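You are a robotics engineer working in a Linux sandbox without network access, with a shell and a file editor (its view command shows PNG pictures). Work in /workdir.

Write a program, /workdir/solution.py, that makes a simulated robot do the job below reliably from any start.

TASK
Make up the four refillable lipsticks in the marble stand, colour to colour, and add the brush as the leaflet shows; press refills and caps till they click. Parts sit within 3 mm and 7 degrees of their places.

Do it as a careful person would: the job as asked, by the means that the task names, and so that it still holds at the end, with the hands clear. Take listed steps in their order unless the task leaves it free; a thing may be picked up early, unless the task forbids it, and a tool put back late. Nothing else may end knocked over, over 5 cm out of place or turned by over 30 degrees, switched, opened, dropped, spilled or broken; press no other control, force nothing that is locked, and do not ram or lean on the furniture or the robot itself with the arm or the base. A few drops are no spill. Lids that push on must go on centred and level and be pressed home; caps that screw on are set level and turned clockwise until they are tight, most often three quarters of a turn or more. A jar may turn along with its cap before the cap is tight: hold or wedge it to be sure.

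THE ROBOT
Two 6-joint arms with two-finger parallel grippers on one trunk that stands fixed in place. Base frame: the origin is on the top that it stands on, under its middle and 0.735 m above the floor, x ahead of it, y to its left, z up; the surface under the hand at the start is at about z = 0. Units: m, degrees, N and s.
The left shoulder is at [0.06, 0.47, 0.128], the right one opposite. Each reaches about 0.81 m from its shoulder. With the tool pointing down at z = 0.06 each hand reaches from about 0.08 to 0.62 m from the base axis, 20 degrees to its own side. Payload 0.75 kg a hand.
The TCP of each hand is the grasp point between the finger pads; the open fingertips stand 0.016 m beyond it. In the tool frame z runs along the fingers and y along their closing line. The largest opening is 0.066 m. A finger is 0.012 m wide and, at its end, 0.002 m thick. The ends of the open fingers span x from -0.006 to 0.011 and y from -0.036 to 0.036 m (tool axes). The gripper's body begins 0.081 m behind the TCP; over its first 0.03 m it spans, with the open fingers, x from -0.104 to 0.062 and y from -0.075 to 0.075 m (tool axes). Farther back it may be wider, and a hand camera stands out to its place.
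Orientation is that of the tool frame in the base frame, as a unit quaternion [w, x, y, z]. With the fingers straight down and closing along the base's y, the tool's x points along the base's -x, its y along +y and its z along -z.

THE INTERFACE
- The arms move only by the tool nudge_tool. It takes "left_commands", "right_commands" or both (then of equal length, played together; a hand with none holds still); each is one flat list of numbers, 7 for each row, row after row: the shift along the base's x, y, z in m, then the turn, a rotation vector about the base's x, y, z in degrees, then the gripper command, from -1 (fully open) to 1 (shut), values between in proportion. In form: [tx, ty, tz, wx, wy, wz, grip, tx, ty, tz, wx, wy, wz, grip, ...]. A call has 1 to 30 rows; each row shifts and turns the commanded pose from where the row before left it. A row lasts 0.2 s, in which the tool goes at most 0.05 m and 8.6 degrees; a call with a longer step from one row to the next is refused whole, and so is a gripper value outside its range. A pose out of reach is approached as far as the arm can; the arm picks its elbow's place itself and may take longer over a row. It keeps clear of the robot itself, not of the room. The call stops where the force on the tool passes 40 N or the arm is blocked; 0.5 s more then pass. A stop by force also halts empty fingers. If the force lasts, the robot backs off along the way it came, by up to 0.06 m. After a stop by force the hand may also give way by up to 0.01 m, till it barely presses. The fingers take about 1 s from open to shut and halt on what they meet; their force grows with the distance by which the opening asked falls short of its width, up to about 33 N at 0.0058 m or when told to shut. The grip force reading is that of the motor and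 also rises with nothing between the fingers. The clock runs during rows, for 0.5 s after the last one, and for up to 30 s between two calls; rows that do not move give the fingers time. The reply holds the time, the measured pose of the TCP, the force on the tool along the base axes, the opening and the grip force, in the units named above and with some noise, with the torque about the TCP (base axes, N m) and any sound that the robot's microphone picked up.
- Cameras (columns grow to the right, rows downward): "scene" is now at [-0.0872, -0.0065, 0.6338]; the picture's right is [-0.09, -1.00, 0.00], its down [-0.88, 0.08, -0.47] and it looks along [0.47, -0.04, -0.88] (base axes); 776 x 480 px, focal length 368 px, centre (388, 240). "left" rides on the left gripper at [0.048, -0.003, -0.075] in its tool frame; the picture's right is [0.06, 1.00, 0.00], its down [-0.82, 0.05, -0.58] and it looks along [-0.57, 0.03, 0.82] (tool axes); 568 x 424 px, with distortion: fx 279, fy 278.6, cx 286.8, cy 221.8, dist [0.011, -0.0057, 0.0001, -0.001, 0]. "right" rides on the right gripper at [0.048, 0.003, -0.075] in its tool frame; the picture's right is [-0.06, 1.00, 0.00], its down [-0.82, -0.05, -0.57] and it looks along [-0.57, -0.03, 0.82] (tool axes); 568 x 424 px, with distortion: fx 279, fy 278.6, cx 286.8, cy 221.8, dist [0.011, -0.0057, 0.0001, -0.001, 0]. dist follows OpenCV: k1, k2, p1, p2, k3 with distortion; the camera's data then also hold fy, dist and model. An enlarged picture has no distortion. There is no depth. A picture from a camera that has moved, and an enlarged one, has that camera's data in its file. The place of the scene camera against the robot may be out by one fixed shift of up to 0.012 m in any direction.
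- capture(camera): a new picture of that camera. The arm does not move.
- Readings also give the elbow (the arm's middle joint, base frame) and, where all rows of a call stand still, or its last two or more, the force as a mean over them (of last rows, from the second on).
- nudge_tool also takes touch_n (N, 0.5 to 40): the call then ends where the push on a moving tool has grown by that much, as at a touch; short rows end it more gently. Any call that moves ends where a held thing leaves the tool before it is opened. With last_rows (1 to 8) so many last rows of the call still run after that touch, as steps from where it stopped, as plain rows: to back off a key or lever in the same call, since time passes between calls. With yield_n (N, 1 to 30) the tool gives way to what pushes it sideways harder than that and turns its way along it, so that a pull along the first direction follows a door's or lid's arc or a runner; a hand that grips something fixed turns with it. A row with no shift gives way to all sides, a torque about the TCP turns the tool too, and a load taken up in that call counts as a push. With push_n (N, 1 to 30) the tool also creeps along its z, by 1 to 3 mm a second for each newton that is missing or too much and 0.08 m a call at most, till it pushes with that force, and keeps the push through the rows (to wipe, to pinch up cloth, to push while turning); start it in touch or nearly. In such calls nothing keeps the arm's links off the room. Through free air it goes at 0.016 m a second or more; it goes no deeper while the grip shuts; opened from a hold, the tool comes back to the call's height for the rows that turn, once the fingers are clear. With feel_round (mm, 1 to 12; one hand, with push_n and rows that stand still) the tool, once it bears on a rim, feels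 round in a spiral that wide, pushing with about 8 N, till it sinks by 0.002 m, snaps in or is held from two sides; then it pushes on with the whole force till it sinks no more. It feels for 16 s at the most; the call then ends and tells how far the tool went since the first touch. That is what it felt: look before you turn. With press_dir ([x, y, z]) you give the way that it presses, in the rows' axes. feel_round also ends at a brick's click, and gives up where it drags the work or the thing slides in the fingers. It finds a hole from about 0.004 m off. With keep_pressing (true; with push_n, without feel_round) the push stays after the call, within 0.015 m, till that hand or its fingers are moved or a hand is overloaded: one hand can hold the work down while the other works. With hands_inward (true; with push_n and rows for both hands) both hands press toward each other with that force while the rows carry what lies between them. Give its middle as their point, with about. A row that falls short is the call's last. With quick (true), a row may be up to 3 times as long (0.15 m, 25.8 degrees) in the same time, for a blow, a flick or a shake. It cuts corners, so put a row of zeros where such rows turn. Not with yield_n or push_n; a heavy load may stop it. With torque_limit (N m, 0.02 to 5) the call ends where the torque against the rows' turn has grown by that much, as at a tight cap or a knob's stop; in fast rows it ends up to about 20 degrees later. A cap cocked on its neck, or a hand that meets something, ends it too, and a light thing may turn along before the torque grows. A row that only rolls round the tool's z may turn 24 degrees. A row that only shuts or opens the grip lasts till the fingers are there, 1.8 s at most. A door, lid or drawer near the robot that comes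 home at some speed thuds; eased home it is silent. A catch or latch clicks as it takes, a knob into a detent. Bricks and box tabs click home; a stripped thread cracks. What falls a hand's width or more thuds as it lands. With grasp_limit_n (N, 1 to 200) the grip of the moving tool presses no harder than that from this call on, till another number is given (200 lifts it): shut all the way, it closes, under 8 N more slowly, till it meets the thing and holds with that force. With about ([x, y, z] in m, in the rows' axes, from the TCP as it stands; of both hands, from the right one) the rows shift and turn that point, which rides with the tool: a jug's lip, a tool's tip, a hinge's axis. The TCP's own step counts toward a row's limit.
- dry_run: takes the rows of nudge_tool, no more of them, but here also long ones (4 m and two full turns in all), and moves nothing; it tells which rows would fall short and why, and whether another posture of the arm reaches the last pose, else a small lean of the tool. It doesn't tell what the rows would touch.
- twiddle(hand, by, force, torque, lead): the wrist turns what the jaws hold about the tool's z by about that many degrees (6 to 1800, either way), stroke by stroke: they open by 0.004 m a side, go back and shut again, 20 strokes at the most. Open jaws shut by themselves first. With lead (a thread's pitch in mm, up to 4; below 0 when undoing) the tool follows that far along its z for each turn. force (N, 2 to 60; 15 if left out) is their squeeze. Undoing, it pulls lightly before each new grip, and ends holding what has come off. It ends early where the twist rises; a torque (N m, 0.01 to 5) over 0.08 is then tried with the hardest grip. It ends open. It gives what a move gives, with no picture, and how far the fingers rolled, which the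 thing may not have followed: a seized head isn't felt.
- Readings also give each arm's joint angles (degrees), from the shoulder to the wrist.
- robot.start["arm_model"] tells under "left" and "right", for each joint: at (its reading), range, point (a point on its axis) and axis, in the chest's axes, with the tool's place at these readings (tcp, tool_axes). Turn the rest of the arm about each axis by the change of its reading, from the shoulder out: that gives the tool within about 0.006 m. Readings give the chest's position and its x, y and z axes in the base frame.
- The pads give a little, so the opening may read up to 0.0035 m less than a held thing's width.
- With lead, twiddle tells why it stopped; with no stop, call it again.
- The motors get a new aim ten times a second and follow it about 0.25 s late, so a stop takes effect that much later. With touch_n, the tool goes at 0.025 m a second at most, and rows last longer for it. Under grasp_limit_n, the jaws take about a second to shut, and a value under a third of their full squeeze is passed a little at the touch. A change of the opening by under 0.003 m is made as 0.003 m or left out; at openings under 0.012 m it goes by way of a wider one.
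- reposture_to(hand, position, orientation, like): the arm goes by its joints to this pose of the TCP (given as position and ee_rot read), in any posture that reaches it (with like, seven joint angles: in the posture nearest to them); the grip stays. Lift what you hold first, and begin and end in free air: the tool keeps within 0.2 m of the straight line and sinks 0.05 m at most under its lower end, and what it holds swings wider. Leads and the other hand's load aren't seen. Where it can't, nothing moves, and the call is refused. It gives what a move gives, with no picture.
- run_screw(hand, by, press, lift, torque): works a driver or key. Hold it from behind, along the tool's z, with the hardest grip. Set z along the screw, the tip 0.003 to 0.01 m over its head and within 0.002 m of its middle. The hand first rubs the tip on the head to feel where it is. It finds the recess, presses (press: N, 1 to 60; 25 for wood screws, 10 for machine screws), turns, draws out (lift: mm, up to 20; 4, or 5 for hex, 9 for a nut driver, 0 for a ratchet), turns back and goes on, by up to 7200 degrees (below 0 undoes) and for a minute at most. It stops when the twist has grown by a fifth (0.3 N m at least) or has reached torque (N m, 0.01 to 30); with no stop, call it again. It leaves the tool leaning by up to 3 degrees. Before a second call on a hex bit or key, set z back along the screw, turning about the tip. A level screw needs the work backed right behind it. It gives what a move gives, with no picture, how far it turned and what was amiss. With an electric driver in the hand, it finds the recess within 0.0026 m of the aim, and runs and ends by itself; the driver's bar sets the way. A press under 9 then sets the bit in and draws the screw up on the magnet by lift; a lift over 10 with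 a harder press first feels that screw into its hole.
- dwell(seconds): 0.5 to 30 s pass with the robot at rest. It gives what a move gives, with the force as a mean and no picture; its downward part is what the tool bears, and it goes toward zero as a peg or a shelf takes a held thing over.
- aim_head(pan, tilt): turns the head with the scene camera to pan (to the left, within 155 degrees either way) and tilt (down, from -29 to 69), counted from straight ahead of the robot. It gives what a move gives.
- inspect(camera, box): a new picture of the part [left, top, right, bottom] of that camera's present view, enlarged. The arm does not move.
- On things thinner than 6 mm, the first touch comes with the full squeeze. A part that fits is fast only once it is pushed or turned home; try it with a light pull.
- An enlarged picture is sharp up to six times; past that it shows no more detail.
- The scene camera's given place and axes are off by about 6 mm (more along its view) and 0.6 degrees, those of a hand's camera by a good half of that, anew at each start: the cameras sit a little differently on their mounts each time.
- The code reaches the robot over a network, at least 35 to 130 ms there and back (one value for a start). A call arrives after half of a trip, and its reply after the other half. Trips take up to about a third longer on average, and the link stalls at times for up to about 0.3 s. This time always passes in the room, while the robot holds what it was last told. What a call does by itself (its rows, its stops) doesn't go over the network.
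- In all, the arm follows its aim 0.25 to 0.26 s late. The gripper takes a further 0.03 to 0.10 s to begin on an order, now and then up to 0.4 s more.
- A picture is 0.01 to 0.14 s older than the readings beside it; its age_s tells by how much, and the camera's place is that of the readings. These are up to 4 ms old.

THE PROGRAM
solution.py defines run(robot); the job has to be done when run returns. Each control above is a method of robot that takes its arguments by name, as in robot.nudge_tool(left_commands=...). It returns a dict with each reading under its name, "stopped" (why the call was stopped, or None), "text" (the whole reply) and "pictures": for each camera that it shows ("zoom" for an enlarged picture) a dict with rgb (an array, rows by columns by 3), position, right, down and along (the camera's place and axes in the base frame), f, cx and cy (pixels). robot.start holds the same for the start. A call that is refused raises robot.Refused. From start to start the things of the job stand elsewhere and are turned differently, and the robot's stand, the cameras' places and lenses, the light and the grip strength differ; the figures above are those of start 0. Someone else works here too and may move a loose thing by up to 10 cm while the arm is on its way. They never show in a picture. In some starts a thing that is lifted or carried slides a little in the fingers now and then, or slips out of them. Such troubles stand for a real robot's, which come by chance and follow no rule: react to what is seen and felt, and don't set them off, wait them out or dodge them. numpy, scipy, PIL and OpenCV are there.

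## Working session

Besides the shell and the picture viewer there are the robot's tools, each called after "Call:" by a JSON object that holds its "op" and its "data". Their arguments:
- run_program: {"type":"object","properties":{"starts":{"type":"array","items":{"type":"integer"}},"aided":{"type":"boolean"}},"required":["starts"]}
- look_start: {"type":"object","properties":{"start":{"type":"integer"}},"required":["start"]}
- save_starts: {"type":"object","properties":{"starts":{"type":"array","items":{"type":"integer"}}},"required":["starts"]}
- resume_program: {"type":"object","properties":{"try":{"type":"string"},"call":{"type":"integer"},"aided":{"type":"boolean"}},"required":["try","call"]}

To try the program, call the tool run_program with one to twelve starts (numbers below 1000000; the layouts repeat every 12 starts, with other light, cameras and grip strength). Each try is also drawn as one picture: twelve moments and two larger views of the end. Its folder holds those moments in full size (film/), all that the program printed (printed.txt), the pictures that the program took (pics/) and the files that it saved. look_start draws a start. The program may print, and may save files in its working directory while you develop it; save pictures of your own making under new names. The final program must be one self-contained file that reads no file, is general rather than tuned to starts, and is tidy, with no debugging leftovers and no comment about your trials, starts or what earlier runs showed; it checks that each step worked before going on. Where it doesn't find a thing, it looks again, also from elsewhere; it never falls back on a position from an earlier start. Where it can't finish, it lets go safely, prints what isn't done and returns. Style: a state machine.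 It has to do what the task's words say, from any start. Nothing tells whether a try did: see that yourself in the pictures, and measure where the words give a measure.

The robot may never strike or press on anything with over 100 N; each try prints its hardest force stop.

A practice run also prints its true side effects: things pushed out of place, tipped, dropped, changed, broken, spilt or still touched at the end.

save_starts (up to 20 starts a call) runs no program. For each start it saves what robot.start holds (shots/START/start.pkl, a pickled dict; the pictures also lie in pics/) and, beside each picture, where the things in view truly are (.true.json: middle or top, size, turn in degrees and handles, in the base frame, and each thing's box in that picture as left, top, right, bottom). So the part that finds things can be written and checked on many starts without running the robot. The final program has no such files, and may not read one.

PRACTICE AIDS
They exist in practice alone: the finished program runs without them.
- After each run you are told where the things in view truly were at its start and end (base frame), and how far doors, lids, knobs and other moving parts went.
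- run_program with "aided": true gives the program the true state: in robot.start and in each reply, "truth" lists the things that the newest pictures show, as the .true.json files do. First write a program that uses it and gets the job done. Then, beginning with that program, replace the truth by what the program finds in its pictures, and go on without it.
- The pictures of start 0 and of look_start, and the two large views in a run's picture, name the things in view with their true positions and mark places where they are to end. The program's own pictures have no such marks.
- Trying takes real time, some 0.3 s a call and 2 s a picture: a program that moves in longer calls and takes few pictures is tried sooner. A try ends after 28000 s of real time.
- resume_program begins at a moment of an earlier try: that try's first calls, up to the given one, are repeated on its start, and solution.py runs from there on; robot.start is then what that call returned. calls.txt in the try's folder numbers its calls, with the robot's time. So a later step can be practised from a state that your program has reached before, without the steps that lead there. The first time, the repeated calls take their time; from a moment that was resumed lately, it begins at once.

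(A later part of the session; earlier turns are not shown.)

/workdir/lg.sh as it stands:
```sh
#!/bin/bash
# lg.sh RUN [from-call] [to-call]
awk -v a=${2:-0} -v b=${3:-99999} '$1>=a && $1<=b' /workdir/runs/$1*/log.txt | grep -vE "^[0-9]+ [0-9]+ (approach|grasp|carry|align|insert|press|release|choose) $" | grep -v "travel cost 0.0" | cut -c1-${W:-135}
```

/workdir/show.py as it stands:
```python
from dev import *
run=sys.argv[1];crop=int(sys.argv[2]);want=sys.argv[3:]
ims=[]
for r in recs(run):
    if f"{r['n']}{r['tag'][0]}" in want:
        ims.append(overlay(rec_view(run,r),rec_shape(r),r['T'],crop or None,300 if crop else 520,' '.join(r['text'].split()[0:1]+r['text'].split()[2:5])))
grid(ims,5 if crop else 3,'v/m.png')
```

Call:
{"op": "run_program", "data": {"starts": [5,1,2,4,6,7], "aided": true}}

```text
start 5: the program ran to its end; ended at 654 s after 476 calls; force stops 0; side effects: none; picture: runs/016_start5/film.png
truly, at the start (base frame, m): marble stand middle [0.163, -0.031, 0.013], turned -76.0 degrees; lipstick case middle [0.086, 0.264, 0.019], turned -91.0 degrees; lipstick case middle [0.147, 0.17, 0.019], turned -91.0 degrees; lipstick case middle [0.083, 0.179, 0.019], turned -91.0 degrees; lipstick case middle [0.146, 0.258, 0.019], turned -91.0 degrees; short lip brush middle [0.23, -0.276, 0.017], turned 0.0 degrees; lipstick refill middle [0.151, -0.242, 0.032], turned -90.0 degrees; refill case cap middle [0.265, 0.171, 0.028], turned -91.0 degrees; lipstick refill middle [0.066, -0.242, 0.032], turned -40.0 degrees; refill case cap middle [0.208, 0.263, 0.028], turned -91.0 degrees; lipstick refill middle [0.166, -0.312, 0.032], turned 10.0 degrees; refill case cap middle [0.27, 0.257, 0.028], turned -91.0 degrees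; lipstick refill middle [0.081, -0.312, 0.032], turned 60.0 degrees; refill case cap middle [0.205, 0.178, 0.028], turned -91.0 degrees; refill leaflet middle [0.455, 0.007, 0.133], turned -89.0 degrees; case tray middle [0.176, 0.218, 0.008], turned -91.0 degrees
truly, at the end (base frame, m): marble stand middle [0.163, -0.031, 0.013], turned -76.0 degrees; lipstick case middle [0.086, 0.264, 0.019], turned -91.0 degrees; lipstick case middle [0.147, 0.17, 0.019], turned -91.0 degrees; lipstick case middle [0.17, -0.034, 0.029], turned -88.0 degrees; lipstick case middle [0.182, -0.083, 0.029], turned -77.0 degrees; short lip brush middle [0.23, -0.277, 0.017], turned 0.0 degrees; lipstick refill middle [0.151, -0.243, 0.032], turned -90.0 degrees; refill case cap middle [0.265, 0.171, 0.028], turned -91.0 degrees; lipstick refill middle [0.066, -0.243, 0.032], turned -40.0 degrees; refill case cap middle [0.208, 0.263, 0.028], turned -91.0 degrees; lipstick refill middle [0.166, -0.313, 0.032], turned 10.0 degrees; refill case cap middle [0.243, 0.062, 0.024], turned -38.0 degrees; refill case cap middle [0.182, -0.083, 0.068], turned -95.0 degrees; refill tray middle [0.141, -0.278, 0.009], turned -90.0 degrees; case tray middle [0.176, 0.218, 0.008], turned -91.0 degrees
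Not done: coral case, ruby case, ruby refill, coral refill, petal refill, petal cap, coral cap, ruby cap, brush
real 871 s

start 1: the program ran to its end; ended at 323 s after 242 calls; force stops 0; side effects: none; picture: runs/016_start1/film.png
truly, at the start (base frame, m): marble stand middle [0.143, -0.025, 0.013], turned -112.0 degrees; lipstick case middle [0.064, 0.285, 0.019], turned -87.0 degrees; lipstick case middle [0.13, 0.195, 0.019], turned -87.0 degrees; lipstick case middle [0.066, 0.2, 0.019], turned -87.0 degrees; lipstick case middle [0.124, 0.283, 0.019], turned -87.0 degrees; short lip brush middle [0.245, -0.285, 0.017], turned -4.0 degrees; lipstick refill middle [0.169, -0.246, 0.032], turned -94.0 degrees; refill case cap middle [0.248, 0.202, 0.028], turned -87.0 degrees; lipstick refill middle [0.084, -0.24, 0.032], turned -44.0 degrees; refill case cap middle [0.186, 0.291, 0.028], turned -87.0 degrees; lipstick refill middle [0.179, -0.317, 0.032], turned 6.0 degrees; refill case cap middle [0.248, 0.288, 0.028], turned -87.0 degrees; lipstick refill middle [0.094, -0.311, 0.032], turned 56.0 degrees; refill case cap middle [0.188, 0.205, 0.028], turned -87.0 degrees; refill leaflet middle [0.493, -0.083, 0.133], turned -85.0 degrees; case tray middle [0.156, 0.244, 0.008], turned -87.0 degrees
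truly, at the end (base frame, m): marble stand middle [0.143, -0.025, 0.013], turned -112.0 degrees; lipstick case middle [0.064, 0.285, 0.019], turned -87.0 degrees; lipstick case middle [0.13, 0.195, 0.019], turned -87.0 degrees; lipstick case middle [0.147, -0.031, 0.029], turned -63.0 degrees; lipstick case middle [0.128, -0.076, 0.029], turned -118.0 degrees; short lip brush middle [0.245, -0.285, 0.017], turned -4.0 degrees; lipstick refill middle [0.169, -0.246, 0.032], turned -94.0 degrees; refill case cap middle [0.248, 0.202, 0.028], turned -87.0 degrees; lipstick refill middle [0.084, -0.24, 0.032], turned -44.0 degrees; refill case cap middle [0.186, 0.291, 0.028], turned -87.0 degrees; lipstick refill middle [0.179, -0.317, 0.032], turned 6.0 degrees; refill case cap middle [0.248, 0.288, 0.028], turned -87.0 degrees; refill case cap middle [0.128, -0.076, 0.068], turned -53.0 degrees; case tray middle [0.156, 0.244, 0.008], turned -87.0 degrees; refill tray middle [0.156, -0.28, 0.009], turned -94.0 degrees
Not done: coral case, ruby case, ruby refill, coral refill, petal refill, petal cap, coral cap, ruby cap, brush
real 449 s

start 2: the program ran to its end; ended at 321 s after 222 calls; force stops 0; side effects: none; picture: runs/016_start2/film.png
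truly, at the start (base frame, m): marble stand middle [0.158, -0.024, 0.013], turned -105.0 degrees; lipstick case middle [0.022, 0.267, 0.019], turned -90.0 degrees; lipstick case middle [0.084, 0.174, 0.019], turned -90.0 degrees; lipstick case middle [0.02, 0.183, 0.019], turned -90.0 degrees; lipstick case middle [0.082, 0.262, 0.019], turned -90.0 degrees; short lip brush middle [0.168, -0.276, 0.017], turned 0.0 degrees; lipstick refill middle [0.089, -0.243, 0.032], turned -90.0 degrees; refill case cap middle [0.202, 0.176, 0.028], turned -90.0 degrees; lipstick refill middle [0.004, -0.243, 0.032], turned -40.0 degrees; refill case cap middle [0.144, 0.268, 0.028], turned -90.0 degrees; lipstick refill middle [0.104, -0.313, 0.032], turned 10.0 degrees; refill case cap middle [0.206, 0.262, 0.028], turned -90.0 degrees; lipstick refill middle [0.019, -0.313, 0.032], turned 60.0 degrees; refill case cap middle [0.142, 0.182, 0.028], turned -90.0 degrees; refill leaflet middle [0.395, -0.034, 0.133], turned -86.0 degrees; case tray middle [0.112, 0.222, 0.008], turned -90.0 degrees
truly, at the end (base frame, m): marble stand middle [0.158, -0.024, 0.013], turned -105.0 degrees; lipstick case middle [0.022, 0.268, 0.019], turned -90.0 degrees; lipstick case middle [0.084, 0.174, 0.019], turned -90.0 degrees; lipstick case middle [0.162, -0.03, 0.029], turned -122.0 degrees; lipstick case middle [0.15, -0.078, 0.029], turned -47.0 degrees; short lip brush middle [0.168, -0.276, 0.017], turned 0.0 degrees; lipstick refill middle [0.089, -0.242, 0.032], turned -90.0 degrees; refill case cap middle [0.202, 0.176, 0.028], turned -90.0 degrees; lipstick refill middle [0.004, -0.243, 0.032], turned -40.0 degrees; refill case cap middle [0.144, 0.268, 0.028], turned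 -90.0 degrees; lipstick refill middle [0.104, -0.312, 0.032], turned 10.0 degrees; refill case cap middle [0.206, 0.262, 0.028], turned -90.0 degrees; refill case cap middle [0.15, -0.078, 0.068], turned -89.0 degrees; refill tray middle [0.079, -0.277, 0.009], turned -90.0 degrees; case tray middle [0.112, 0.222, 0.008], turned -90.0 degrees; refill leaflet middle [0.395, -0.034, 0.133], turned -86.0 degrees
Not done: coral case, ruby case, ruby refill, coral refill, petal refill, petal cap, coral cap, ruby cap, brush
real 439 s

start 4: the program ran to its end; ended at 340 s after 242 calls; force stops 0; side effects: none; picture: runs/016_start4/film.png
truly, at the start (base frame, m): marble stand middle [0.103, -0.028, 0.013], turned -89.0 degrees; lipstick case middle [0.032, 0.262, 0.019], turned -86.0 degrees; lipstick case middle [0.1, 0.173, 0.019], turned -86.0 degrees; lipstick case middle [0.036, 0.177, 0.019], turned -86.0 degrees; lipstick case middle [0.092, 0.261, 0.019], turned -86.0 degrees; short lip brush middle [0.193, -0.279, 0.017], turned -4.0 degrees; lipstick refill middle [0.117, -0.24, 0.032], turned -94.0 degrees; refill case cap middle [0.218, 0.184, 0.028], turned -86.0 degrees; lipstick refill middle [0.032, -0.234, 0.032], turned -44.0 degrees; refill case cap middle [0.153, 0.271, 0.028], turned -86.0 degrees; lipstick refill middle [0.127, -0.311, 0.032], turned 6.0 degrees; refill case cap middle [0.216, 0.27, 0.028], turned -86.0 degrees; lipstick refill middle [0.042, -0.304, 0.032], turned 56.0 degrees; refill case cap middle [0.157, 0.185, 0.028], turned -86.0 degrees; refill leaflet middle [0.436, 0.028, 0.133], turned -99.0 degrees; case tray middle [0.125, 0.223, 0.008], turned -86.0 degrees
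truly, at the end (base frame, m): marble stand middle [0.103, -0.028, 0.013], turned -89.0 degrees; lipstick case middle [0.032, 0.262, 0.019], turned -86.0 degrees; lipstick case middle [0.1, 0.173, 0.019], turned -86.0 degrees; lipstick case middle [0.109, -0.031, 0.029], turned 0.0 degrees; lipstick case middle [0.11, -0.081, 0.029], turned -120.0 degrees; short lip brush middle [0.193, -0.279, 0.017], turned -4.0 degrees; lipstick refill middle [0.117, -0.24, 0.032], turned -94.0 degrees; refill case cap middle [0.218, 0.184, 0.028], turned -86.0 degrees; lipstick refill middle [0.032, -0.234, 0.032], turned -44.0 degrees; refill case cap middle [0.153, 0.271, 0.028], turned -86.0 degrees; lipstick refill middle [0.127, -0.311, 0.032], turned 6.0 degrees; refill case cap middle [0.216, 0.27, 0.028], turned -86.0 degrees; refill case cap middle [0.11, -0.081, 0.068], turned 49.0 degrees; refill tray middle [0.104, -0.274, 0.009], turned -94.0 degrees; case tray middle [0.125, 0.223, 0.008], turned -86.0 degrees; refill leaflet middle [0.436, 0.028, 0.133], turned -99.0 degrees
Not done: coral case, ruby case, ruby refill, coral refill, petal refill, petal cap, coral cap, ruby cap, brush
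real 452 s

start 6: the program ran to its end; ended at 277 s after 185 calls; force stops 0; side effects: none; picture: runs/016_start6/film.png
truly, at the start (base frame, m): marble stand middle [0.161, -0.024, 0.013], turned -102.0 degrees; lipstick case middle [0.029, 0.27, 0.019], turned -90.0 degrees; lipstick case middle [0.091, 0.177, 0.019], turned -90.0 degrees; lipstick case middle [0.027, 0.185, 0.019], turned -90.0 degrees; lipstick case middle [0.089, 0.265, 0.019], turned -90.0 degrees; short lip brush middle [0.215, -0.281, 0.017], turned -3.0 degrees; lipstick refill middle [0.138, -0.242, 0.032], turned -93.0 degrees; refill case cap middle [0.209, 0.18, 0.028], turned -90.0 degrees; lipstick refill middle [0.054, -0.237, 0.032], turned -43.0 degrees; refill case cap middle [0.151, 0.271, 0.028], turned -90.0 degrees; lipstick refill middle [0.149, -0.313, 0.032], turned 7.0 degrees; refill case cap middle [0.213, 0.266, 0.028], turned -90.0 degrees; lipstick refill middle [0.065, -0.308, 0.032], turned 57.0 degrees; refill case cap middle [0.149, 0.185, 0.028], turned -90.0 degrees; refill leaflet middle [0.429, 0.018, 0.133], turned -104.0 degrees; refill tray middle [0.126, -0.277, 0.009], turned -93.0 degrees
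truly, at the end (base frame, m): marble stand middle [0.161, -0.024, 0.013], turned -102.0 degrees; lipstick case middle [0.029, 0.27, 0.019], turned -90.0 degrees; lipstick case middle [0.091, 0.177, 0.019], turned -90.0 degrees; lipstick case middle [0.167, -0.029, 0.029], turned -77.0 degrees; lipstick case middle [0.155, -0.077, 0.029], turned -96.0 degrees; short lip brush middle [0.215, -0.281, 0.017], turned -3.0 degrees; lipstick refill middle [0.138, -0.243, 0.032], turned -93.0 degrees; refill case cap middle [0.209, 0.18, 0.028], turned -90.0 degrees; lipstick refill middle [0.053, -0.238, 0.032], turned -43.0 degrees; refill case cap middle [0.151, 0.271, 0.028], turned -90.0 degrees; lipstick refill middle [0.149, -0.313, 0.032], turned 7.0 degrees; refill case cap middle [0.213, 0.266, 0.028], turned -90.0 degrees; refill case cap middle [0.155, -0.077, 0.068], turned -58.0 degrees; refill tray middle [0.126, -0.277, 0.009], turned -93.0 degrees; case tray middle [0.119, 0.225, 0.008], turned -90.0 degrees; refill leaflet middle [0.429, 0.018, 0.133], turned -104.0 degrees
Not done: coral case, ruby case, ruby refill, coral refill, petal refill, petal cap, coral cap, ruby cap, brush
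real 390 s

start 7: the program ran to its end; ended at 492 s after 382 calls; force stops 0; side effects: none; picture: runs/016_start7/film.png
truly, at the start (base frame, m): marble stand middle [0.15, -0.023, 0.013], turned -117.0 degrees; lipstick case middle [0.087, 0.287, 0.019], turned -92.0 degrees; lipstick case middle [0.146, 0.192, 0.019], turned -92.0 degrees; lipstick case middle [0.082, 0.202, 0.019], turned -92.0 degrees; lipstick case middle [0.147, 0.28, 0.019], turned -92.0 degrees; short lip brush middle [0.239, -0.274, 0.017], turned -3.0 degrees; lipstick refill middle [0.161, -0.236, 0.032], turned -93.0 degrees; refill case cap middle [0.264, 0.19, 0.028], turned -92.0 degrees; lipstick refill middle [0.077, -0.232, 0.032], turned -43.0 degrees; refill case cap middle [0.209, 0.284, 0.028], turned -92.0 degrees; lipstick refill middle [0.173, -0.307, 0.032], turned 7.0 degrees; refill case cap middle [0.271, 0.276, 0.028], turned -92.0 degrees; lipstick refill middle [0.088, -0.303, 0.032], turned 57.0 degrees; refill case cap middle [0.204, 0.198, 0.028], turned -92.0 degrees; refill leaflet middle [0.456, 0.022, 0.133], turned -87.0 degrees; refill tray middle [0.15, -0.271, 0.009], turned -93.0 degrees
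truly, at the end (base frame, m): marble stand middle [0.15, -0.022, 0.013], turned -117.0 degrees; lipstick case middle [0.092, 0.29, 0.019], turned -93.0 degrees; lipstick case middle [0.15, 0.194, 0.019], turned -92.0 degrees; lipstick case middle [0.153, -0.028, 0.029], turned -88.0 degrees; lipstick case middle [0.278, -0.025, 0.015], turned -97.0 degrees; short lip brush middle [0.239, -0.274, 0.017], turned -3.0 degrees; lipstick refill middle [0.161, -0.236, 0.032], turned -93.0 degrees; refill case cap middle [0.268, 0.191, 0.028], turned -93.0 degrees; lipstick refill middle [0.077, -0.232, 0.032], turned -43.0 degrees; refill case cap middle [0.214, 0.285, 0.028], turned -93.0 degrees; lipstick refill middle [0.173, -0.307, 0.032], turned 7.0 degrees; refill case cap middle [0.275, 0.277, 0.028], turned -93.0 degrees; lipstick refill middle [0.088, -0.303, 0.032], turned 57.0 degrees; refill case cap middle [0.208, 0.199, 0.028], turned -93.0 degrees; refill tray middle [0.15, -0.271, 0.009], turned -93.0 degrees; case tray middle [0.18, 0.241, 0.008], turned -93.0 degrees
Not done: plum case, coral case, ruby case, ruby refill, coral refill, petal refill, plum refill, plum cap, petal cap, coral cap, ruby cap, brush
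real 683 s
```

```bash
cd /workdir; for s in 1 2 4 5 6 7; do echo == $s; ./lg.sh 016_start$s | grep -E "plan|UPSET|BLOCK|pressed|check|examined|MOVED|gone| ! |use cost [1-9]|foot" | awk '{ if ($3=="foot") {n++} else { if (n) printf("   (%d looks)\n",n); n=0; print } }' | cut -c1-120; done
```

```text
== 1
12 12 plan plum case cost 0.54 left lean 7
27 59 use cost 1.10 True
   (4 looks)
51 86 pressed plum case 8.5 False
55 91 check plum case 0.70 [-0.3 -0.0 -2.0 0.7 0.1 0.0] False
55 91 plan petal case cost 0.31 left lean 0
   (3 looks)
86 132 pressed petal case 10.8 False
90 137 check petal case 0.78 [0.9 -2.7 -6.7 0.9 0.5 -0.0] False
90 137 plan plum refill cost 0.01 right lean 0
   (3 looks)
121 ! None ['heard: snap']
121 180 pressed plum refill 20.3 True
125 185 check plum refill 0.60 [-0.8 -0.8 -0.4 -0.8 1.0 -0.0] True
125 185 plan plum cap cost 0.41 left lean 14
138 205 plan plum cap cost 0.41 left lean 14
   (5 looks)
193 269 BLOCKED 
   (4 looks)
230 ! None ['heard: snap']
230 308 pressed plum cap 13.0 True
234 313 check plum cap 0.77 [-0.2 -0.4 -0.4 -1.2 -0.3 -0.0] True
241 320 check plum cap 0.76 [0.9 -0.9 -2.7 -1.0 -0.2 -0.0] True
== 2
12 12 plan plum case cost 0.77 left lean 14
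25 55 plan plum case cost 0.64 left lean 7
   (4 looks)
58 99 BLOCKED 
   (2 looks)
68 111 pressed plum case 7.8 False
72 116 check plum case 0.71 [0.8 0.0 -2.5 0.3 -0.3 0.0] False
72 116 plan petal case cost 0.33 left lean 0
   (4 looks)
101 155 pressed petal case 8.5 False
105 160 check petal case 0.71 [0.4 -0.8 -2.5 0.4 -1.2 -0.0] False
105 160 plan plum refill cost 0.01 right lean 0
   (3 looks)
137 ! None ['heard: snap']
137 208 pressed plum refill 21.7 True
141 213 check plum refill 0.63 [-0.9 1.7 -4.4 1.4 1.2 -0.0] True
141 213 plan plum cap cost 0.47 left lean 14
154 235 plan plum cap cost 0.46 left lean 14
   (5 looks)
210 ! None ['heard: snap']
210 306 pressed plum cap 19.4 True
214 311 check plum cap 0.68 [0.8 0.5 0.1 0.6 -0.5 -0.0] True
221 318 check plum cap 0.82 [1.5 -0.8 -2.8 -1.2 0.1 -0.0] True
== 4
12 12 plan plum case cost 0.62 left lean 7
   (6 looks)
62 90 pressed plum case 8.5 False
66 95 check plum case 0.60 [-0.4 -0.7 -2.6 0.5 0.1 -0.0] False
66 95 plan petal case cost 0.49 left lean 7
83 124 examined petal case 0.76 [98.1 246.7 13.6] [0.0 -0.0 1.0] [4.5 -3.1 -5.0]
83 124 plan petal case cost 0.49 left lean 7
   (3 looks)
109 158 pressed petal case 6.3 False
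113 163 check petal case 0.77 [0.9 1.5 -5.7 0.8 0.9 -0.0] False
113 163 plan plum refill cost 0.02 right lean 0
   (3 looks)
142 206 BLOCKED 
   (3 looks)
161 ! None ['heard: snap']
161 226 pressed plum refill 21.1 True
165 231 check plum refill 0.69 [-0.1 -0.4 1.5 -0.1 1.1 -0.0] True
165 231 plan plum cap cost 0.65 left lean 14
178 255 plan plum cap cost 0.65 left lean 14
   (2 looks)
206 299 BLOCKED 
   (3 looks)
230 ! None ['heard: snap']
230 325 pressed plum cap 6.6 True
234 330 check plum cap 0.88 [0.6 0.4 -0.3 -0.4 0.2 -0.0] True
241 338 check plum cap 0.80 [1.2 -1.2 -3.1 -1.0 0.2 -0.0] True
== 5
12 13 plan plum case cost 0.91 left lean 14
   (5 looks)
61 98 pressed plum case 7.0 False
65 104 check plum case 0.67 [-0.6 0.4 -1.3 0.3 1.2 0.0] False
65 104 plan petal case cost 0.45 left lean 0
78 124 use cost 3.62 True
   (1 looks)
83 135 use cost 4.79 True
   (3 looks)
92 148 use cost 45.22 False
93 ! None ['left hand out of reach, approached as far as the arm can: row 29 (row 29: joint 5 at its end (1 is at the sh
96 ! None ['left hand out of reach, approached as far as the arm can: row 5 (row 5: joint 5 at its end (1 is at the shou
97 ! None ['left hand out of reach, approached as far as the arm can: row 2 (row 2: joint 5 at its end (1 is at the shou
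98 ! None ['left hand out of reach, approached as far as the arm can: row 1 (row 1: joint 5 at its end (1 is at the shou
103 ! None ['left hand out of reach, approached as far as the arm can: row 1 (row 1: joint 5 at its end (1 is at the sho
104 ! None ['left hand out of reach, approached as far as the arm can: row 1 (row 1: joint 5 at its end (1 is at the sho
110 186 examined petal case 0.17 [304.4 -20.8 40.2] [0.7 0.0 0.7] [36.5 -4.6 28.2]
116 193 gone petal cap 0.00
120 205 examined petal case 0.73 [71.3 168.3 9.6] [0.0 -0.1 1.0] [-5.3 1.0 -9.6]
120 205 plan petal case cost 0.31 left lean 0
   (3 looks)
144 239 pressed petal case 6.8 False
148 244 check petal case 0.76 [0.8 -3.4 -7.2 0.6 0.3 -0.0] False
148 244 plan plum refill cost 0.03 right lean 0
   (3 looks)
183 ! None ['heard: snap']
183 292 pressed plum refill 26.6 True
187 298 check plum refill 0.63 [1.9 2.5 -5.6 0.5 0.6 -0.0] True
187 298 plan plum cap cost 0.58 left lean 14
200 317 plan plum cap cost 0.58 left lean 14
   (5 looks)
245 378 BLOCKED 
   (7 looks)
292 428 BLOCKED 
   (2 looks)
312 451 BLOCKED 
   (4 looks)
343 485 BLOCKED 
   (4 looks)
372 516 BLOCKED 
   (5 looks)
412 559 BLOCKED 
431 593 examined plum cap 0.79 [285.1 -70.2 22.4] [-0.1 -0.3 1.0] [2.4 4.0 -1.2]
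431 593 plan plum cap cost 0.03 right lean 0
   (3 looks)
464 ! None ['heard: snap']
464 639 pressed plum cap 13.1 True
468 644 check plum cap 0.77 [-0.2 0.1 -0.9 0.3 -1.1 0.0] True
475 650 check plum cap 0.67 [1.6 -2.5 -4.3 -1.1 0.3 0.0] True
== 6
12 12 plan plum case cost 0.56 left lean 7
28 60 use cost 1.09 True
   (4 looks)
52 86 pressed plum case 7.5 False
56 92 check plum case 0.62 [0.3 -0.2 -2.9 0.7 -0.1 -0.0] False
56 92 plan petal case cost 0.31 left lean 0
   (3 looks)
81 130 pressed petal case 6.0 False
85 135 check petal case 0.73 [0.6 -4.0 -8.1 1.0 0.7 0.1] False
93 150 examined petal case 0.65 [167.4 -22.0 21.9] [0.0 0.1 1.0] [0.7 0.9 -7.1]
93 150 plan plum refill cost 0.01 right lean 0
   (3 looks)
118 ! None ['heard: snap']
118 183 pressed plum refill 15.7 True
122 188 check plum refill 0.68 [-0.9 1.9 -4.4 0.2 1.5 -0.0] True
122 188 plan plum cap cost 0.50 left lean 14
135 208 plan plum cap cost 0.50 left lean 14
   (2 looks)
173 ! None ['heard: snap']
173 262 pressed plum cap 20.1 True
177 267 check plum cap 0.70 [1.2 0.8 -1.1 0.4 -1.5 -0.0] True
184 275 check plum cap 0.74 [1.6 -1.0 -3.9 -0.7 0.1 -0.0] True
== 7
12 12 plan plum case cost 0.72 left lean 7
31 63 examined plum case 0.65 [95.6 224.3 12.4] [-0.2 0.3 0.9] [-1.1 -10.1 -6.3]
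31 63 plan plum case cost 0.73 left lean 7
43 80 UPSET the part is not between the fingers
55 99 examined plum case 0.68 [93.3 233.3 16.9] [0.0 0.3 0.9] [-9.4 10.5 9.1]
55 99 plan plum case cost 0.73 left lean 7
67 117 use cost 3.62 True
   (6 looks)
94 146 BLOCKED 
   (2 looks)
102 155 BLOCKED 
   (4 looks)
131 184 BLOCKED 
   (5 looks)
167 220 BLOCKED 
   (2 looks)
180 235 BLOCKED 
   (5 looks)
210 264 BLOCKED 
230 298 examined plum case 0.59 [290.9 -19.4 2.4] [-0.2 -0.3 0.9] [0.3 10.5 -12.6]
230 298 plan plum case cost 0.32 right lean 0
246 325 examined plum case 0.69 [291.6 -22.7 12.8] [-0.3 -0.3 0.9] [4.9 3.9 -5.3]
246 325 plan plum case cost 0.31 right lean 0
259 346 use cost 3.47 True
   (4 looks)
276 364 BLOCKED 
   (2 looks)
285 373 BLOCKED 
   (2 looks)
298 387 BLOCKED 
   (3 looks)
308 397 BLOCKED 
   (3 looks)
319 408 BLOCKED 
   (3 looks)
329 418 BLOCKED 
342 437 plan petal case cost 0.32 left lean 0
   (3 looks)
370 477 pressed petal case 8.0 False
374 482 check petal case 0.77 [0.3 -2.1 -6.8 0.5 0.8 0.0] False
```

```bash
cd /workdir && export OMP_NUM_THREADS=1; ./lg.sh 016_start5 200 315 | cut -c1-110 | head -90; ./lg.sh 016_start5 66 92| cut -c1-110
```

```text
200 317 overview [156.4 -44.5 37.3 -75.7]
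200 317 plan plum cap cost 0.58 left lean 14
204 331 part 0.62 [0.5 -0.7 1.7 1.5 -0.3 1.3]
206 333 part 0.45 [-0.1 0.5 0.5 0.1 0.1 0.2]
208 337 at [0.3 0.8 -0.7 0.1 0.2 -0.0]
209 338 shut 23.0 26.5
212 341 held 0.93 [-0.1 0.0 -0.7 0.1 -0.2 -0.0]
212 341 use cost 0.35 True
213 345 over [74.7 37.5 54.3 8.8 77.5 -33.7]
214 345 held 0.90 [0.0 0.1 -0.0 -0.1 -0.0 0.0]
214 345 stand 0.90
214 345 foot [1.1 0.2 64.4] [3.4 0.7 65.2] tilt 3.3
216 347 held 0.89 [0.0 -0.0 0.2 -0.0 0.1 0.0]
216 347 stand 0.89
216 347 foot [-0.7 -2.1 70.9] [-2.0 0.1 67.5] tilt 3.0
223 355 settled [0.2 2.0 64.8] 6
224 355 held 0.91 [0.0 0.1 -0.0 -0.1 -0.0 0.0]
224 355 stand 0.92
224 355 foot [0.2 2.0 64.8] [1.4 2.0 67.2] tilt 0.7
228 360 settled [-0.2 0.3 61.5] 4
229 360 held 0.92 [-0.0 0.1 0.0 -0.1 0.0 0.0]
229 360 stand 0.89
229 360 foot [-0.2 0.3 61.5] [-1.6 -0.4 59.7] tilt 0.7
236 368 settled [-0.8 0.1 60.7] 6
237 368 held 0.92 [-0.0 0.0 -0.0 -0.0 -0.0 0.0]
237 368 stand 0.91
237 368 foot [-0.8 0.1 60.7] [0.3 0.7 62.0] tilt 0.3
244 377 settled [-0.8 -0.8 48.7] 6
245 378 push [1.2 -2.2 44.6] [1.1 -5.5 8.4] 9.3 False
245 378 BLOCKED 
246 380 ease [0.7 1.9 44.0] [-1.2 6.1 -0.4]
248 382 held 0.91 [-2.1 0.0 1.5 0.0 -1.5 -0.0]
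248 382 stand 0.90
248 382 foot [-0.5 -3.5 76.9] [-1.3 -5.2 74.3] tilt 3.1
250 384 held 0.92 [2.2 -0.1 -1.6 0.0 1.5 -0.0]
250 384 stand 0.92
250 384 foot [0.4 -0.1 65.3] [1.8 1.4 69.5] tilt 3.0
252 385 held 0.88 [0.0 0.1 0.1 -0.1 0.1 0.0]
252 385 stand 0.91
252 385 foot [-0.1 -1.4 71.8] [-1.3 -0.7 68.4] tilt 1.6
259 394 settled [0.2 -0.9 62.8] 6
260 394 held 0.91 [-0.0 -0.0 -0.0 0.0 -0.1 -0.0]
260 394 stand 0.88
260 394 foot [0.2 -0.9 62.8] [0.9 -1.1 65.0] tilt 0.3
267 402 settled [-0.4 -0.3 62.1] 6
268 402 held 0.92 [0.0 0.0 -0.0 -0.1 -0.0 0.0]
268 402 stand 0.89
268 402 foot [-0.4 -0.3 62.1] [-1.4 -0.9 60.4] tilt 0.3
275 410 settled [-0.1 -3.2 67.3] 6
276 410 held 0.90 [0.0 -0.0 0.0 0.0 0.0 -0.0]
276 410 stand 0.90
276 410 foot [-0.1 -3.2 67.3] [0.9 -2.2 68.6] tilt 0.8
283 418 settled [-1.0 1.5 59.5] 6
284 418 held 0.90 [-0.0 0.0 -0.1 -0.0 -0.1 0.0]
284 418 stand 0.88
284 418 foot [-1.0 1.5 59.5] [-0.8 1.2 59.4] tilt 0.8
291 427 settled [-1.2 -0.3 46.3] 6
292 428 push [-0.2 -1.3 43.8] [2.5 -3.0 9.7] 9.5 False
292 428 BLOCKED 
293 430 ease [-1.1 1.7 44.0] [-1.1 4.9 0.8]
295 432 held 0.87 [0.4 0.0 -0.1 -0.1 0.9 0.0]
295 432 stand 0.87
295 432 foot [-0.3 -1.1 70.4] [-0.9 -1.1 69.4] tilt 1.3
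302 440 settled [-1.0 0.1 64.1] 6
303 440 held 0.92 [-0.0 0.1 -0.0 -0.1 0.0 0.0]
303 440 stand 0.86
303 440 foot [-1.0 0.1 64.1] [-0.1 0.6 65.5] tilt 0.4
310 449 settled [-1.5 -1.9 50.6] 6
311 450 push [-1.6 -1.3 45.3] [-0.9 4.3 3.4] 2.8 False
312 451 push [-0.5 -3.7 45.1] [1.5 -2.7 9.1] 8.5 False
312 451 BLOCKED 
313 453 ease [-1.1 -0.9 44.0] [0.5 4.9 3.9]
315 455 held 0.90 [1.0 0.1 -0.3 -0.2 2.5 0.1]
315 455 stand 0.89
315 455 foot [-1.5 -0.3 67.8] [-2.1 0.3 66.3] tilt 2.3
70 114 part 0.54 [-1.4 -5.2 -3.6 -0.7 -2.0 2.3]
70 114 strangers []
72 116 part 0.47 [-2.9 -1.8 5.4 3.9 1.2 10.4]
74 119 at [-0.6 0.8 0.3 0.3 0.0 -0.1]
75 121 shut 22.3 26.9
78 124 held 0.51 [11.0 -0.8 -11.4 -0.2 30.5 0.1]
78 124 use cost 3.62 True
79 131 over [65.5 33.9 71.4 32.8 77.7 -94.3]
80 131 held 0.59 [0.0 1.6 -9.2 -0.1 18.3 0.1]
80 131 stand 0.82
80 131 foot [3.2 3.7 44.1] [7.9 5.9 49.3] tilt 18.5
80 131 withdraw 
83 135 held 0.56 [-5.4 -1.5 7.3 0.3 1.3 -0.3]
83 135 use cost 4.79 True
84 138 over [59.8 42.7 63.3 49.0 91.3 -113.5]
85 138 held 0.59 [0.5 1.9 -5.7 0.5 -1.7 -0.6]
85 138 stand 0.80
85 138 foot [-1.0 -0.2 54.4] [3.0 -0.7 56.9] tilt 2.7
87 141 held 0.76 [5.6 0.5 -2.1 -0.9 2.2 1.1]
87 141 stand 0.56
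87 141 foot [1.6 0.0 17.5] [6.4 0.8 14.7] tilt 2.8
89 144 held 0.61 [-7.7 0.2 -12.6 -0.2 41.3 0.5]
89 144 stand 0.43
89 144 foot [7.1 -0.0 13.7] [11.9 1.5 27.7] tilt 41.5
89 144 withdraw 
92 148 held 0.60 [0.9 -0.9 -9.3 -0.5 22.1 -2.1]
92 148 use cost 45.22 False
92 148 set_down 
92 148 travel cost 49.41 [0.1 0.0 0.1]
```

```bash
cd /workdir && export OMP_NUM_THREADS=1; ./lg.sh 016_start7 12 102 | cut -c1-110 | grep -v push | head -70
```

```text
12 12 overview [160.9 -31.6 24.0 -116.8]
12 12 found brush 0.89 [250.6 -283.2 16.8] [-0.0 -1.0 -0.0] True
12 12 found coral case 0.89 [156.2 183.3 18.6] [-0.0 0.0 1.0] True
12 12 found petal cap 0.89 [281.1 267.5 27.1] [-0.0 0.0 1.0] True
12 12 found coral refill 0.87 [88.0 -242.0 32.1] [-0.0 0.0 1.0] True
12 12 found coral cap 0.85 [219.4 275.4 27.3] [-0.0 0.0 1.0] True
12 12 found ruby cap 0.84 [274.6 181.6 27.0] [-0.0 0.0 1.0] True
12 12 found plum refill 0.83 [99.8 -312.9 32.1] [-0.0 0.0 1.0] True
12 12 found ruby refill 0.81 [173.0 -245.6 32.0] [-0.0 0.0 1.0] True
12 12 found petal refill 0.80 [185.5 -317.1 32.0] [0.0 -0.0 1.0] True
12 12 found ruby case 0.75 [96.9 278.7 18.2] [-0.0 -0.0 1.0] True
12 12 found plum cap 0.69 [214.8 189.7 27.1] [-0.0 0.0 1.0] True
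12 12 found plum case 0.68 [157.1 271.5 18.3] [-0.0 0.0 1.0] True
12 12 found petal case 0.67 [92.1 193.3 19.3] [-0.0 0.0 1.0] True
12 12 plan plum case cost 0.72 left lean 7
13 35 calibrate 
15 39 stand 0.81
19 46 part 0.66 [-1.1 -7.0 -0.6 -0.4 -0.5 -0.6]
19 46 strangers [225.3 106.1 158.9]
21 48 part 0.00 [-8.5 3.4 -0.0 0.0 0.0 -0.0]
21 48 survey 
28 54 overview [160.8 -31.6 23.9 -116.8]
28 54 found plum case 0.71 [96.8 234.4 18.7] [-0.0 0.0 1.0] True
28 54 examine 
31 63 examined plum case 0.65 [95.6 224.3 12.4] [-0.2 0.3 0.9] [-1.1 -10.1 -6.3]
31 63 plan plum case cost 0.73 left lean 7
35 70 part 0.64 [3.1 2.9 -3.2 -3.5 -1.4 -4.0]
37 72 part 0.54 [4.8 -5.1 -1.0 -0.7 -0.7 7.7]
42 78 at [-0.5 -2.4 1.8 -0.6 -0.1 -0.6]
43 80 shut 19.099999999999998 32.6
43 80 UPSET the part is not between the fingers
43 80 recover 
45 83 survey 
52 90 overview [160.8 -31.6 23.9 -116.8]
52 90 examine 
55 99 examined plum case 0.68 [93.3 233.3 16.9] [0.0 0.3 0.9] [-9.4 10.5 9.1]
55 99 plan plum case cost 0.73 left lean 7
59 107 part 0.63 [4.9 -6.3 -3.5 -1.8 -0.3 6.0]
61 109 part 0.48 [2.5 -0.8 -3.1 1.2 0.0 3.1]
63 112 at [-1.0 0.2 0.1 0.1 0.1 -0.3]
64 114 shut 22.1 32.9
67 117 held 0.73 [9.6 -1.0 -7.7 0.1 12.1 -0.0]
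67 117 use cost 3.62 True
68 121 over [82.5 41.5 52.9 0.7 83.7 42.4]
69 121 held 0.80 [2.6 0.8 -2.5 -0.5 1.9 0.1]
69 121 stand 0.83
69 121 foot [-3.3 0.3 40.0] [-5.4 2.2 42.5] tilt 2.7
71 124 held 0.79 [1.8 0.3 -1.4 -0.8 2.3 0.1]
71 124 stand 0.83
71 124 foot [4.3 0.4 10.4] [2.6 2.0 11.5] tilt 2.8
78 131 settled [-1.8 0.1 4.4] 6
79 131 held 0.91 [3.0 -0.0 -2.7 -0.0 3.3 0.0]
79 131 stand 0.83
79 131 foot [-1.8 0.1 4.4] [-4.4 2.0 6.8] tilt 3.5
81 133 held 0.92 [-0.6 0.1 0.5 -0.2 -0.6 0.0]
81 133 stand 0.78
81 133 foot [1.8 -0.1 10.9] [1.9 -0.9 11.1] tilt 0.6
88 141 settled [-1.1 -0.2 3.9] 6
89 141 held 0.92 [0.0 -0.0 0.0 -0.1 0.0 0.0]
89 141 stand 0.84
89 141 foot [-1.1 -0.2 3.9] [-1.2 -0.2 3.7] tilt 0.4
91 144 settled [-0.2 -0.4 4.3] 2
92 144 held 0.95 [0.0 -0.0 -0.0 0.0 0.0 -0.0]
92 144 stand 0.82
92 144 foot [-0.2 -0.4 4.3] [-0.3 -0.4 4.3] tilt 0.3
94 146 BLOCKED 
95 148 ease [-0.1 -0.3 -3.6] [0.8 0.2 1.2]
97 150 held 0.94 [0.4 0.1 -0.1 -0.1 -0.0 0.0]
97 150 stand 0.81
97 150 foot [-0.6 -0.4 11.2] [-0.4 0.0 11.3] tilt 0.1
```

```bash
cd /workdir && export OMP_NUM_THREADS=1; python3 show.py 016_start7 260 31e 35p 37p 55e 61p 67h 69h 79h 92h 97h 246e 259h; cp v/m.png v/m1.png; python3 show.py 016_start5 260 70p 72p 78h 80h 83h ; ./lg.sh 016_start7 92 104; ./lg.sh 016_start7 246 290 | grep -v stand
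```

```text
92 144 held 0.95 [0.0 -0.0 -0.0 0.0 0.0 -0.0]
92 144 stand 0.82
92 144 foot [-0.2 -0.4 4.3] [-0.3 -0.4 4.3] tilt 0.3
93 145 push [-0.8 0.3 -2.3] [-0.1 -0.3 1.8] 3.1 False
94 146 push [-0.0 -0.6 -3.7] [0.9 0.7 7.2] 8.5 False
94 146 BLOCKED 
95 148 ease [-0.1 -0.3 -3.6] [0.8 0.2 1.2]
97 150 held 0.94 [0.4 0.1 -0.1 -0.1 -0.0 0.0]
97 150 stand 0.81
97 150 foot [-0.6 -0.4 11.2] [-0.4 0.0 11.3] tilt 0.1
99 152 settled [0.3 0.4 3.5] 2
100 152 held 0.97 [0.0 0.0 -0.0 -0.1 0.0 0.0]
100 152 stand 0.83
100 152 foot [0.3 0.4 3.5] [-0.2 0.3 3.6] tilt 0.4
101 154 push [-1.0 -0.3 -1.6] [-0.1 -1.3 1.3] 1.3 False
102 155 push [-0.1 -0.6 -3.8] [1.1 -0.9 8.3] 8.3 False
102 155 BLOCKED 
103 157 ease [-0.2 -0.1 -3.7] [0.3 0.1 1.5]
246 325 examined plum case 0.69 [291.6 -22.7 12.8] [-0.3 -0.3 0.9] [4.9 3.9 -5.3]
246 325 plan plum case cost 0.31 right lean 0
251 336 part 0.44 [1.8 5.3 -1.1 0.1 0.1 3.9]
253 338 part 0.43 [0.5 4.6 -7.5 -0.7 0.7 6.8]
255 341 at [-0.4 -1.1 0.4 0.1 0.1 -0.1]
256 343 shut 20.299999999999997 33.4
259 346 held 0.70 [13.4 -0.9 -14.6 0.6 19.8 -0.1]
259 346 use cost 3.47 True
260 349 over [76.8 3.1 112.0 7.0 47.4 -22.9]
261 349 held 0.80 [3.0 1.2 -3.4 -0.9 2.6 0.4]
261 349 foot [0.7 0.2 62.9] [2.0 -4.2 67.1] tilt 2.9
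263 351 held 0.91 [-0.0 0.0 0.2 -0.8 0.6 0.4]
263 351 foot [-1.9 -1.8 7.3] [-1.8 -0.3 4.7] tilt 2.9
270 358 settled [0.4 1.6 4.6] 6
271 358 held 0.84 [0.0 0.1 0.0 -0.5 0.0 0.2]
271 358 foot [0.4 1.6 4.6] [0.0 1.0 5.4] tilt 0.2
273 361 settled [-0.3 0.4 4.4] 2
274 361 held 0.84 [-0.0 0.0 0.0 -0.3 -0.1 0.1]
274 361 foot [-0.3 0.4 4.4] [-0.4 0.2 4.4] tilt 0.2
275 362 push [-0.2 0.5 -1.0] [1.2 0.6 2.2] 1.9 False
276 364 push [-0.2 2.3 -3.2] [0.5 -0.7 8.3] 8.0 False
276 364 BLOCKED 
277 365 ease [-0.5 0.9 -3.2] [0.5 2.5 2.0]
279 367 held 0.94 [0.4 0.1 0.0 -0.8 0.7 0.3]
279 367 foot [1.0 -0.7 11.8] [1.2 -1.0 11.4] tilt 1.3
282 371 settled [-0.2 -0.1 3.3] 3
283 371 held 0.86 [0.1 0.1 -0.1 -0.5 0.2 0.2]
283 371 foot [-0.2 -0.1 3.3] [-0.8 -0.2 3.7] tilt 0.5
284 372 push [-0.7 0.5 -0.1] [0.8 0.8 1.3] 0.0 False
285 373 push [-0.8 1.9 -3.0] [1.1 -1.5 9.6] 8.3 False
285 373 BLOCKED 
286 375 ease [-0.9 0.8 -3.0] [1.8 2.6 1.0]
288 377 held 0.92 [0.0 -0.1 0.0 0.1 0.0 -0.0]
288 377 foot [-0.6 1.1 12.8] [-0.3 0.6 13.0] tilt 0.6
```

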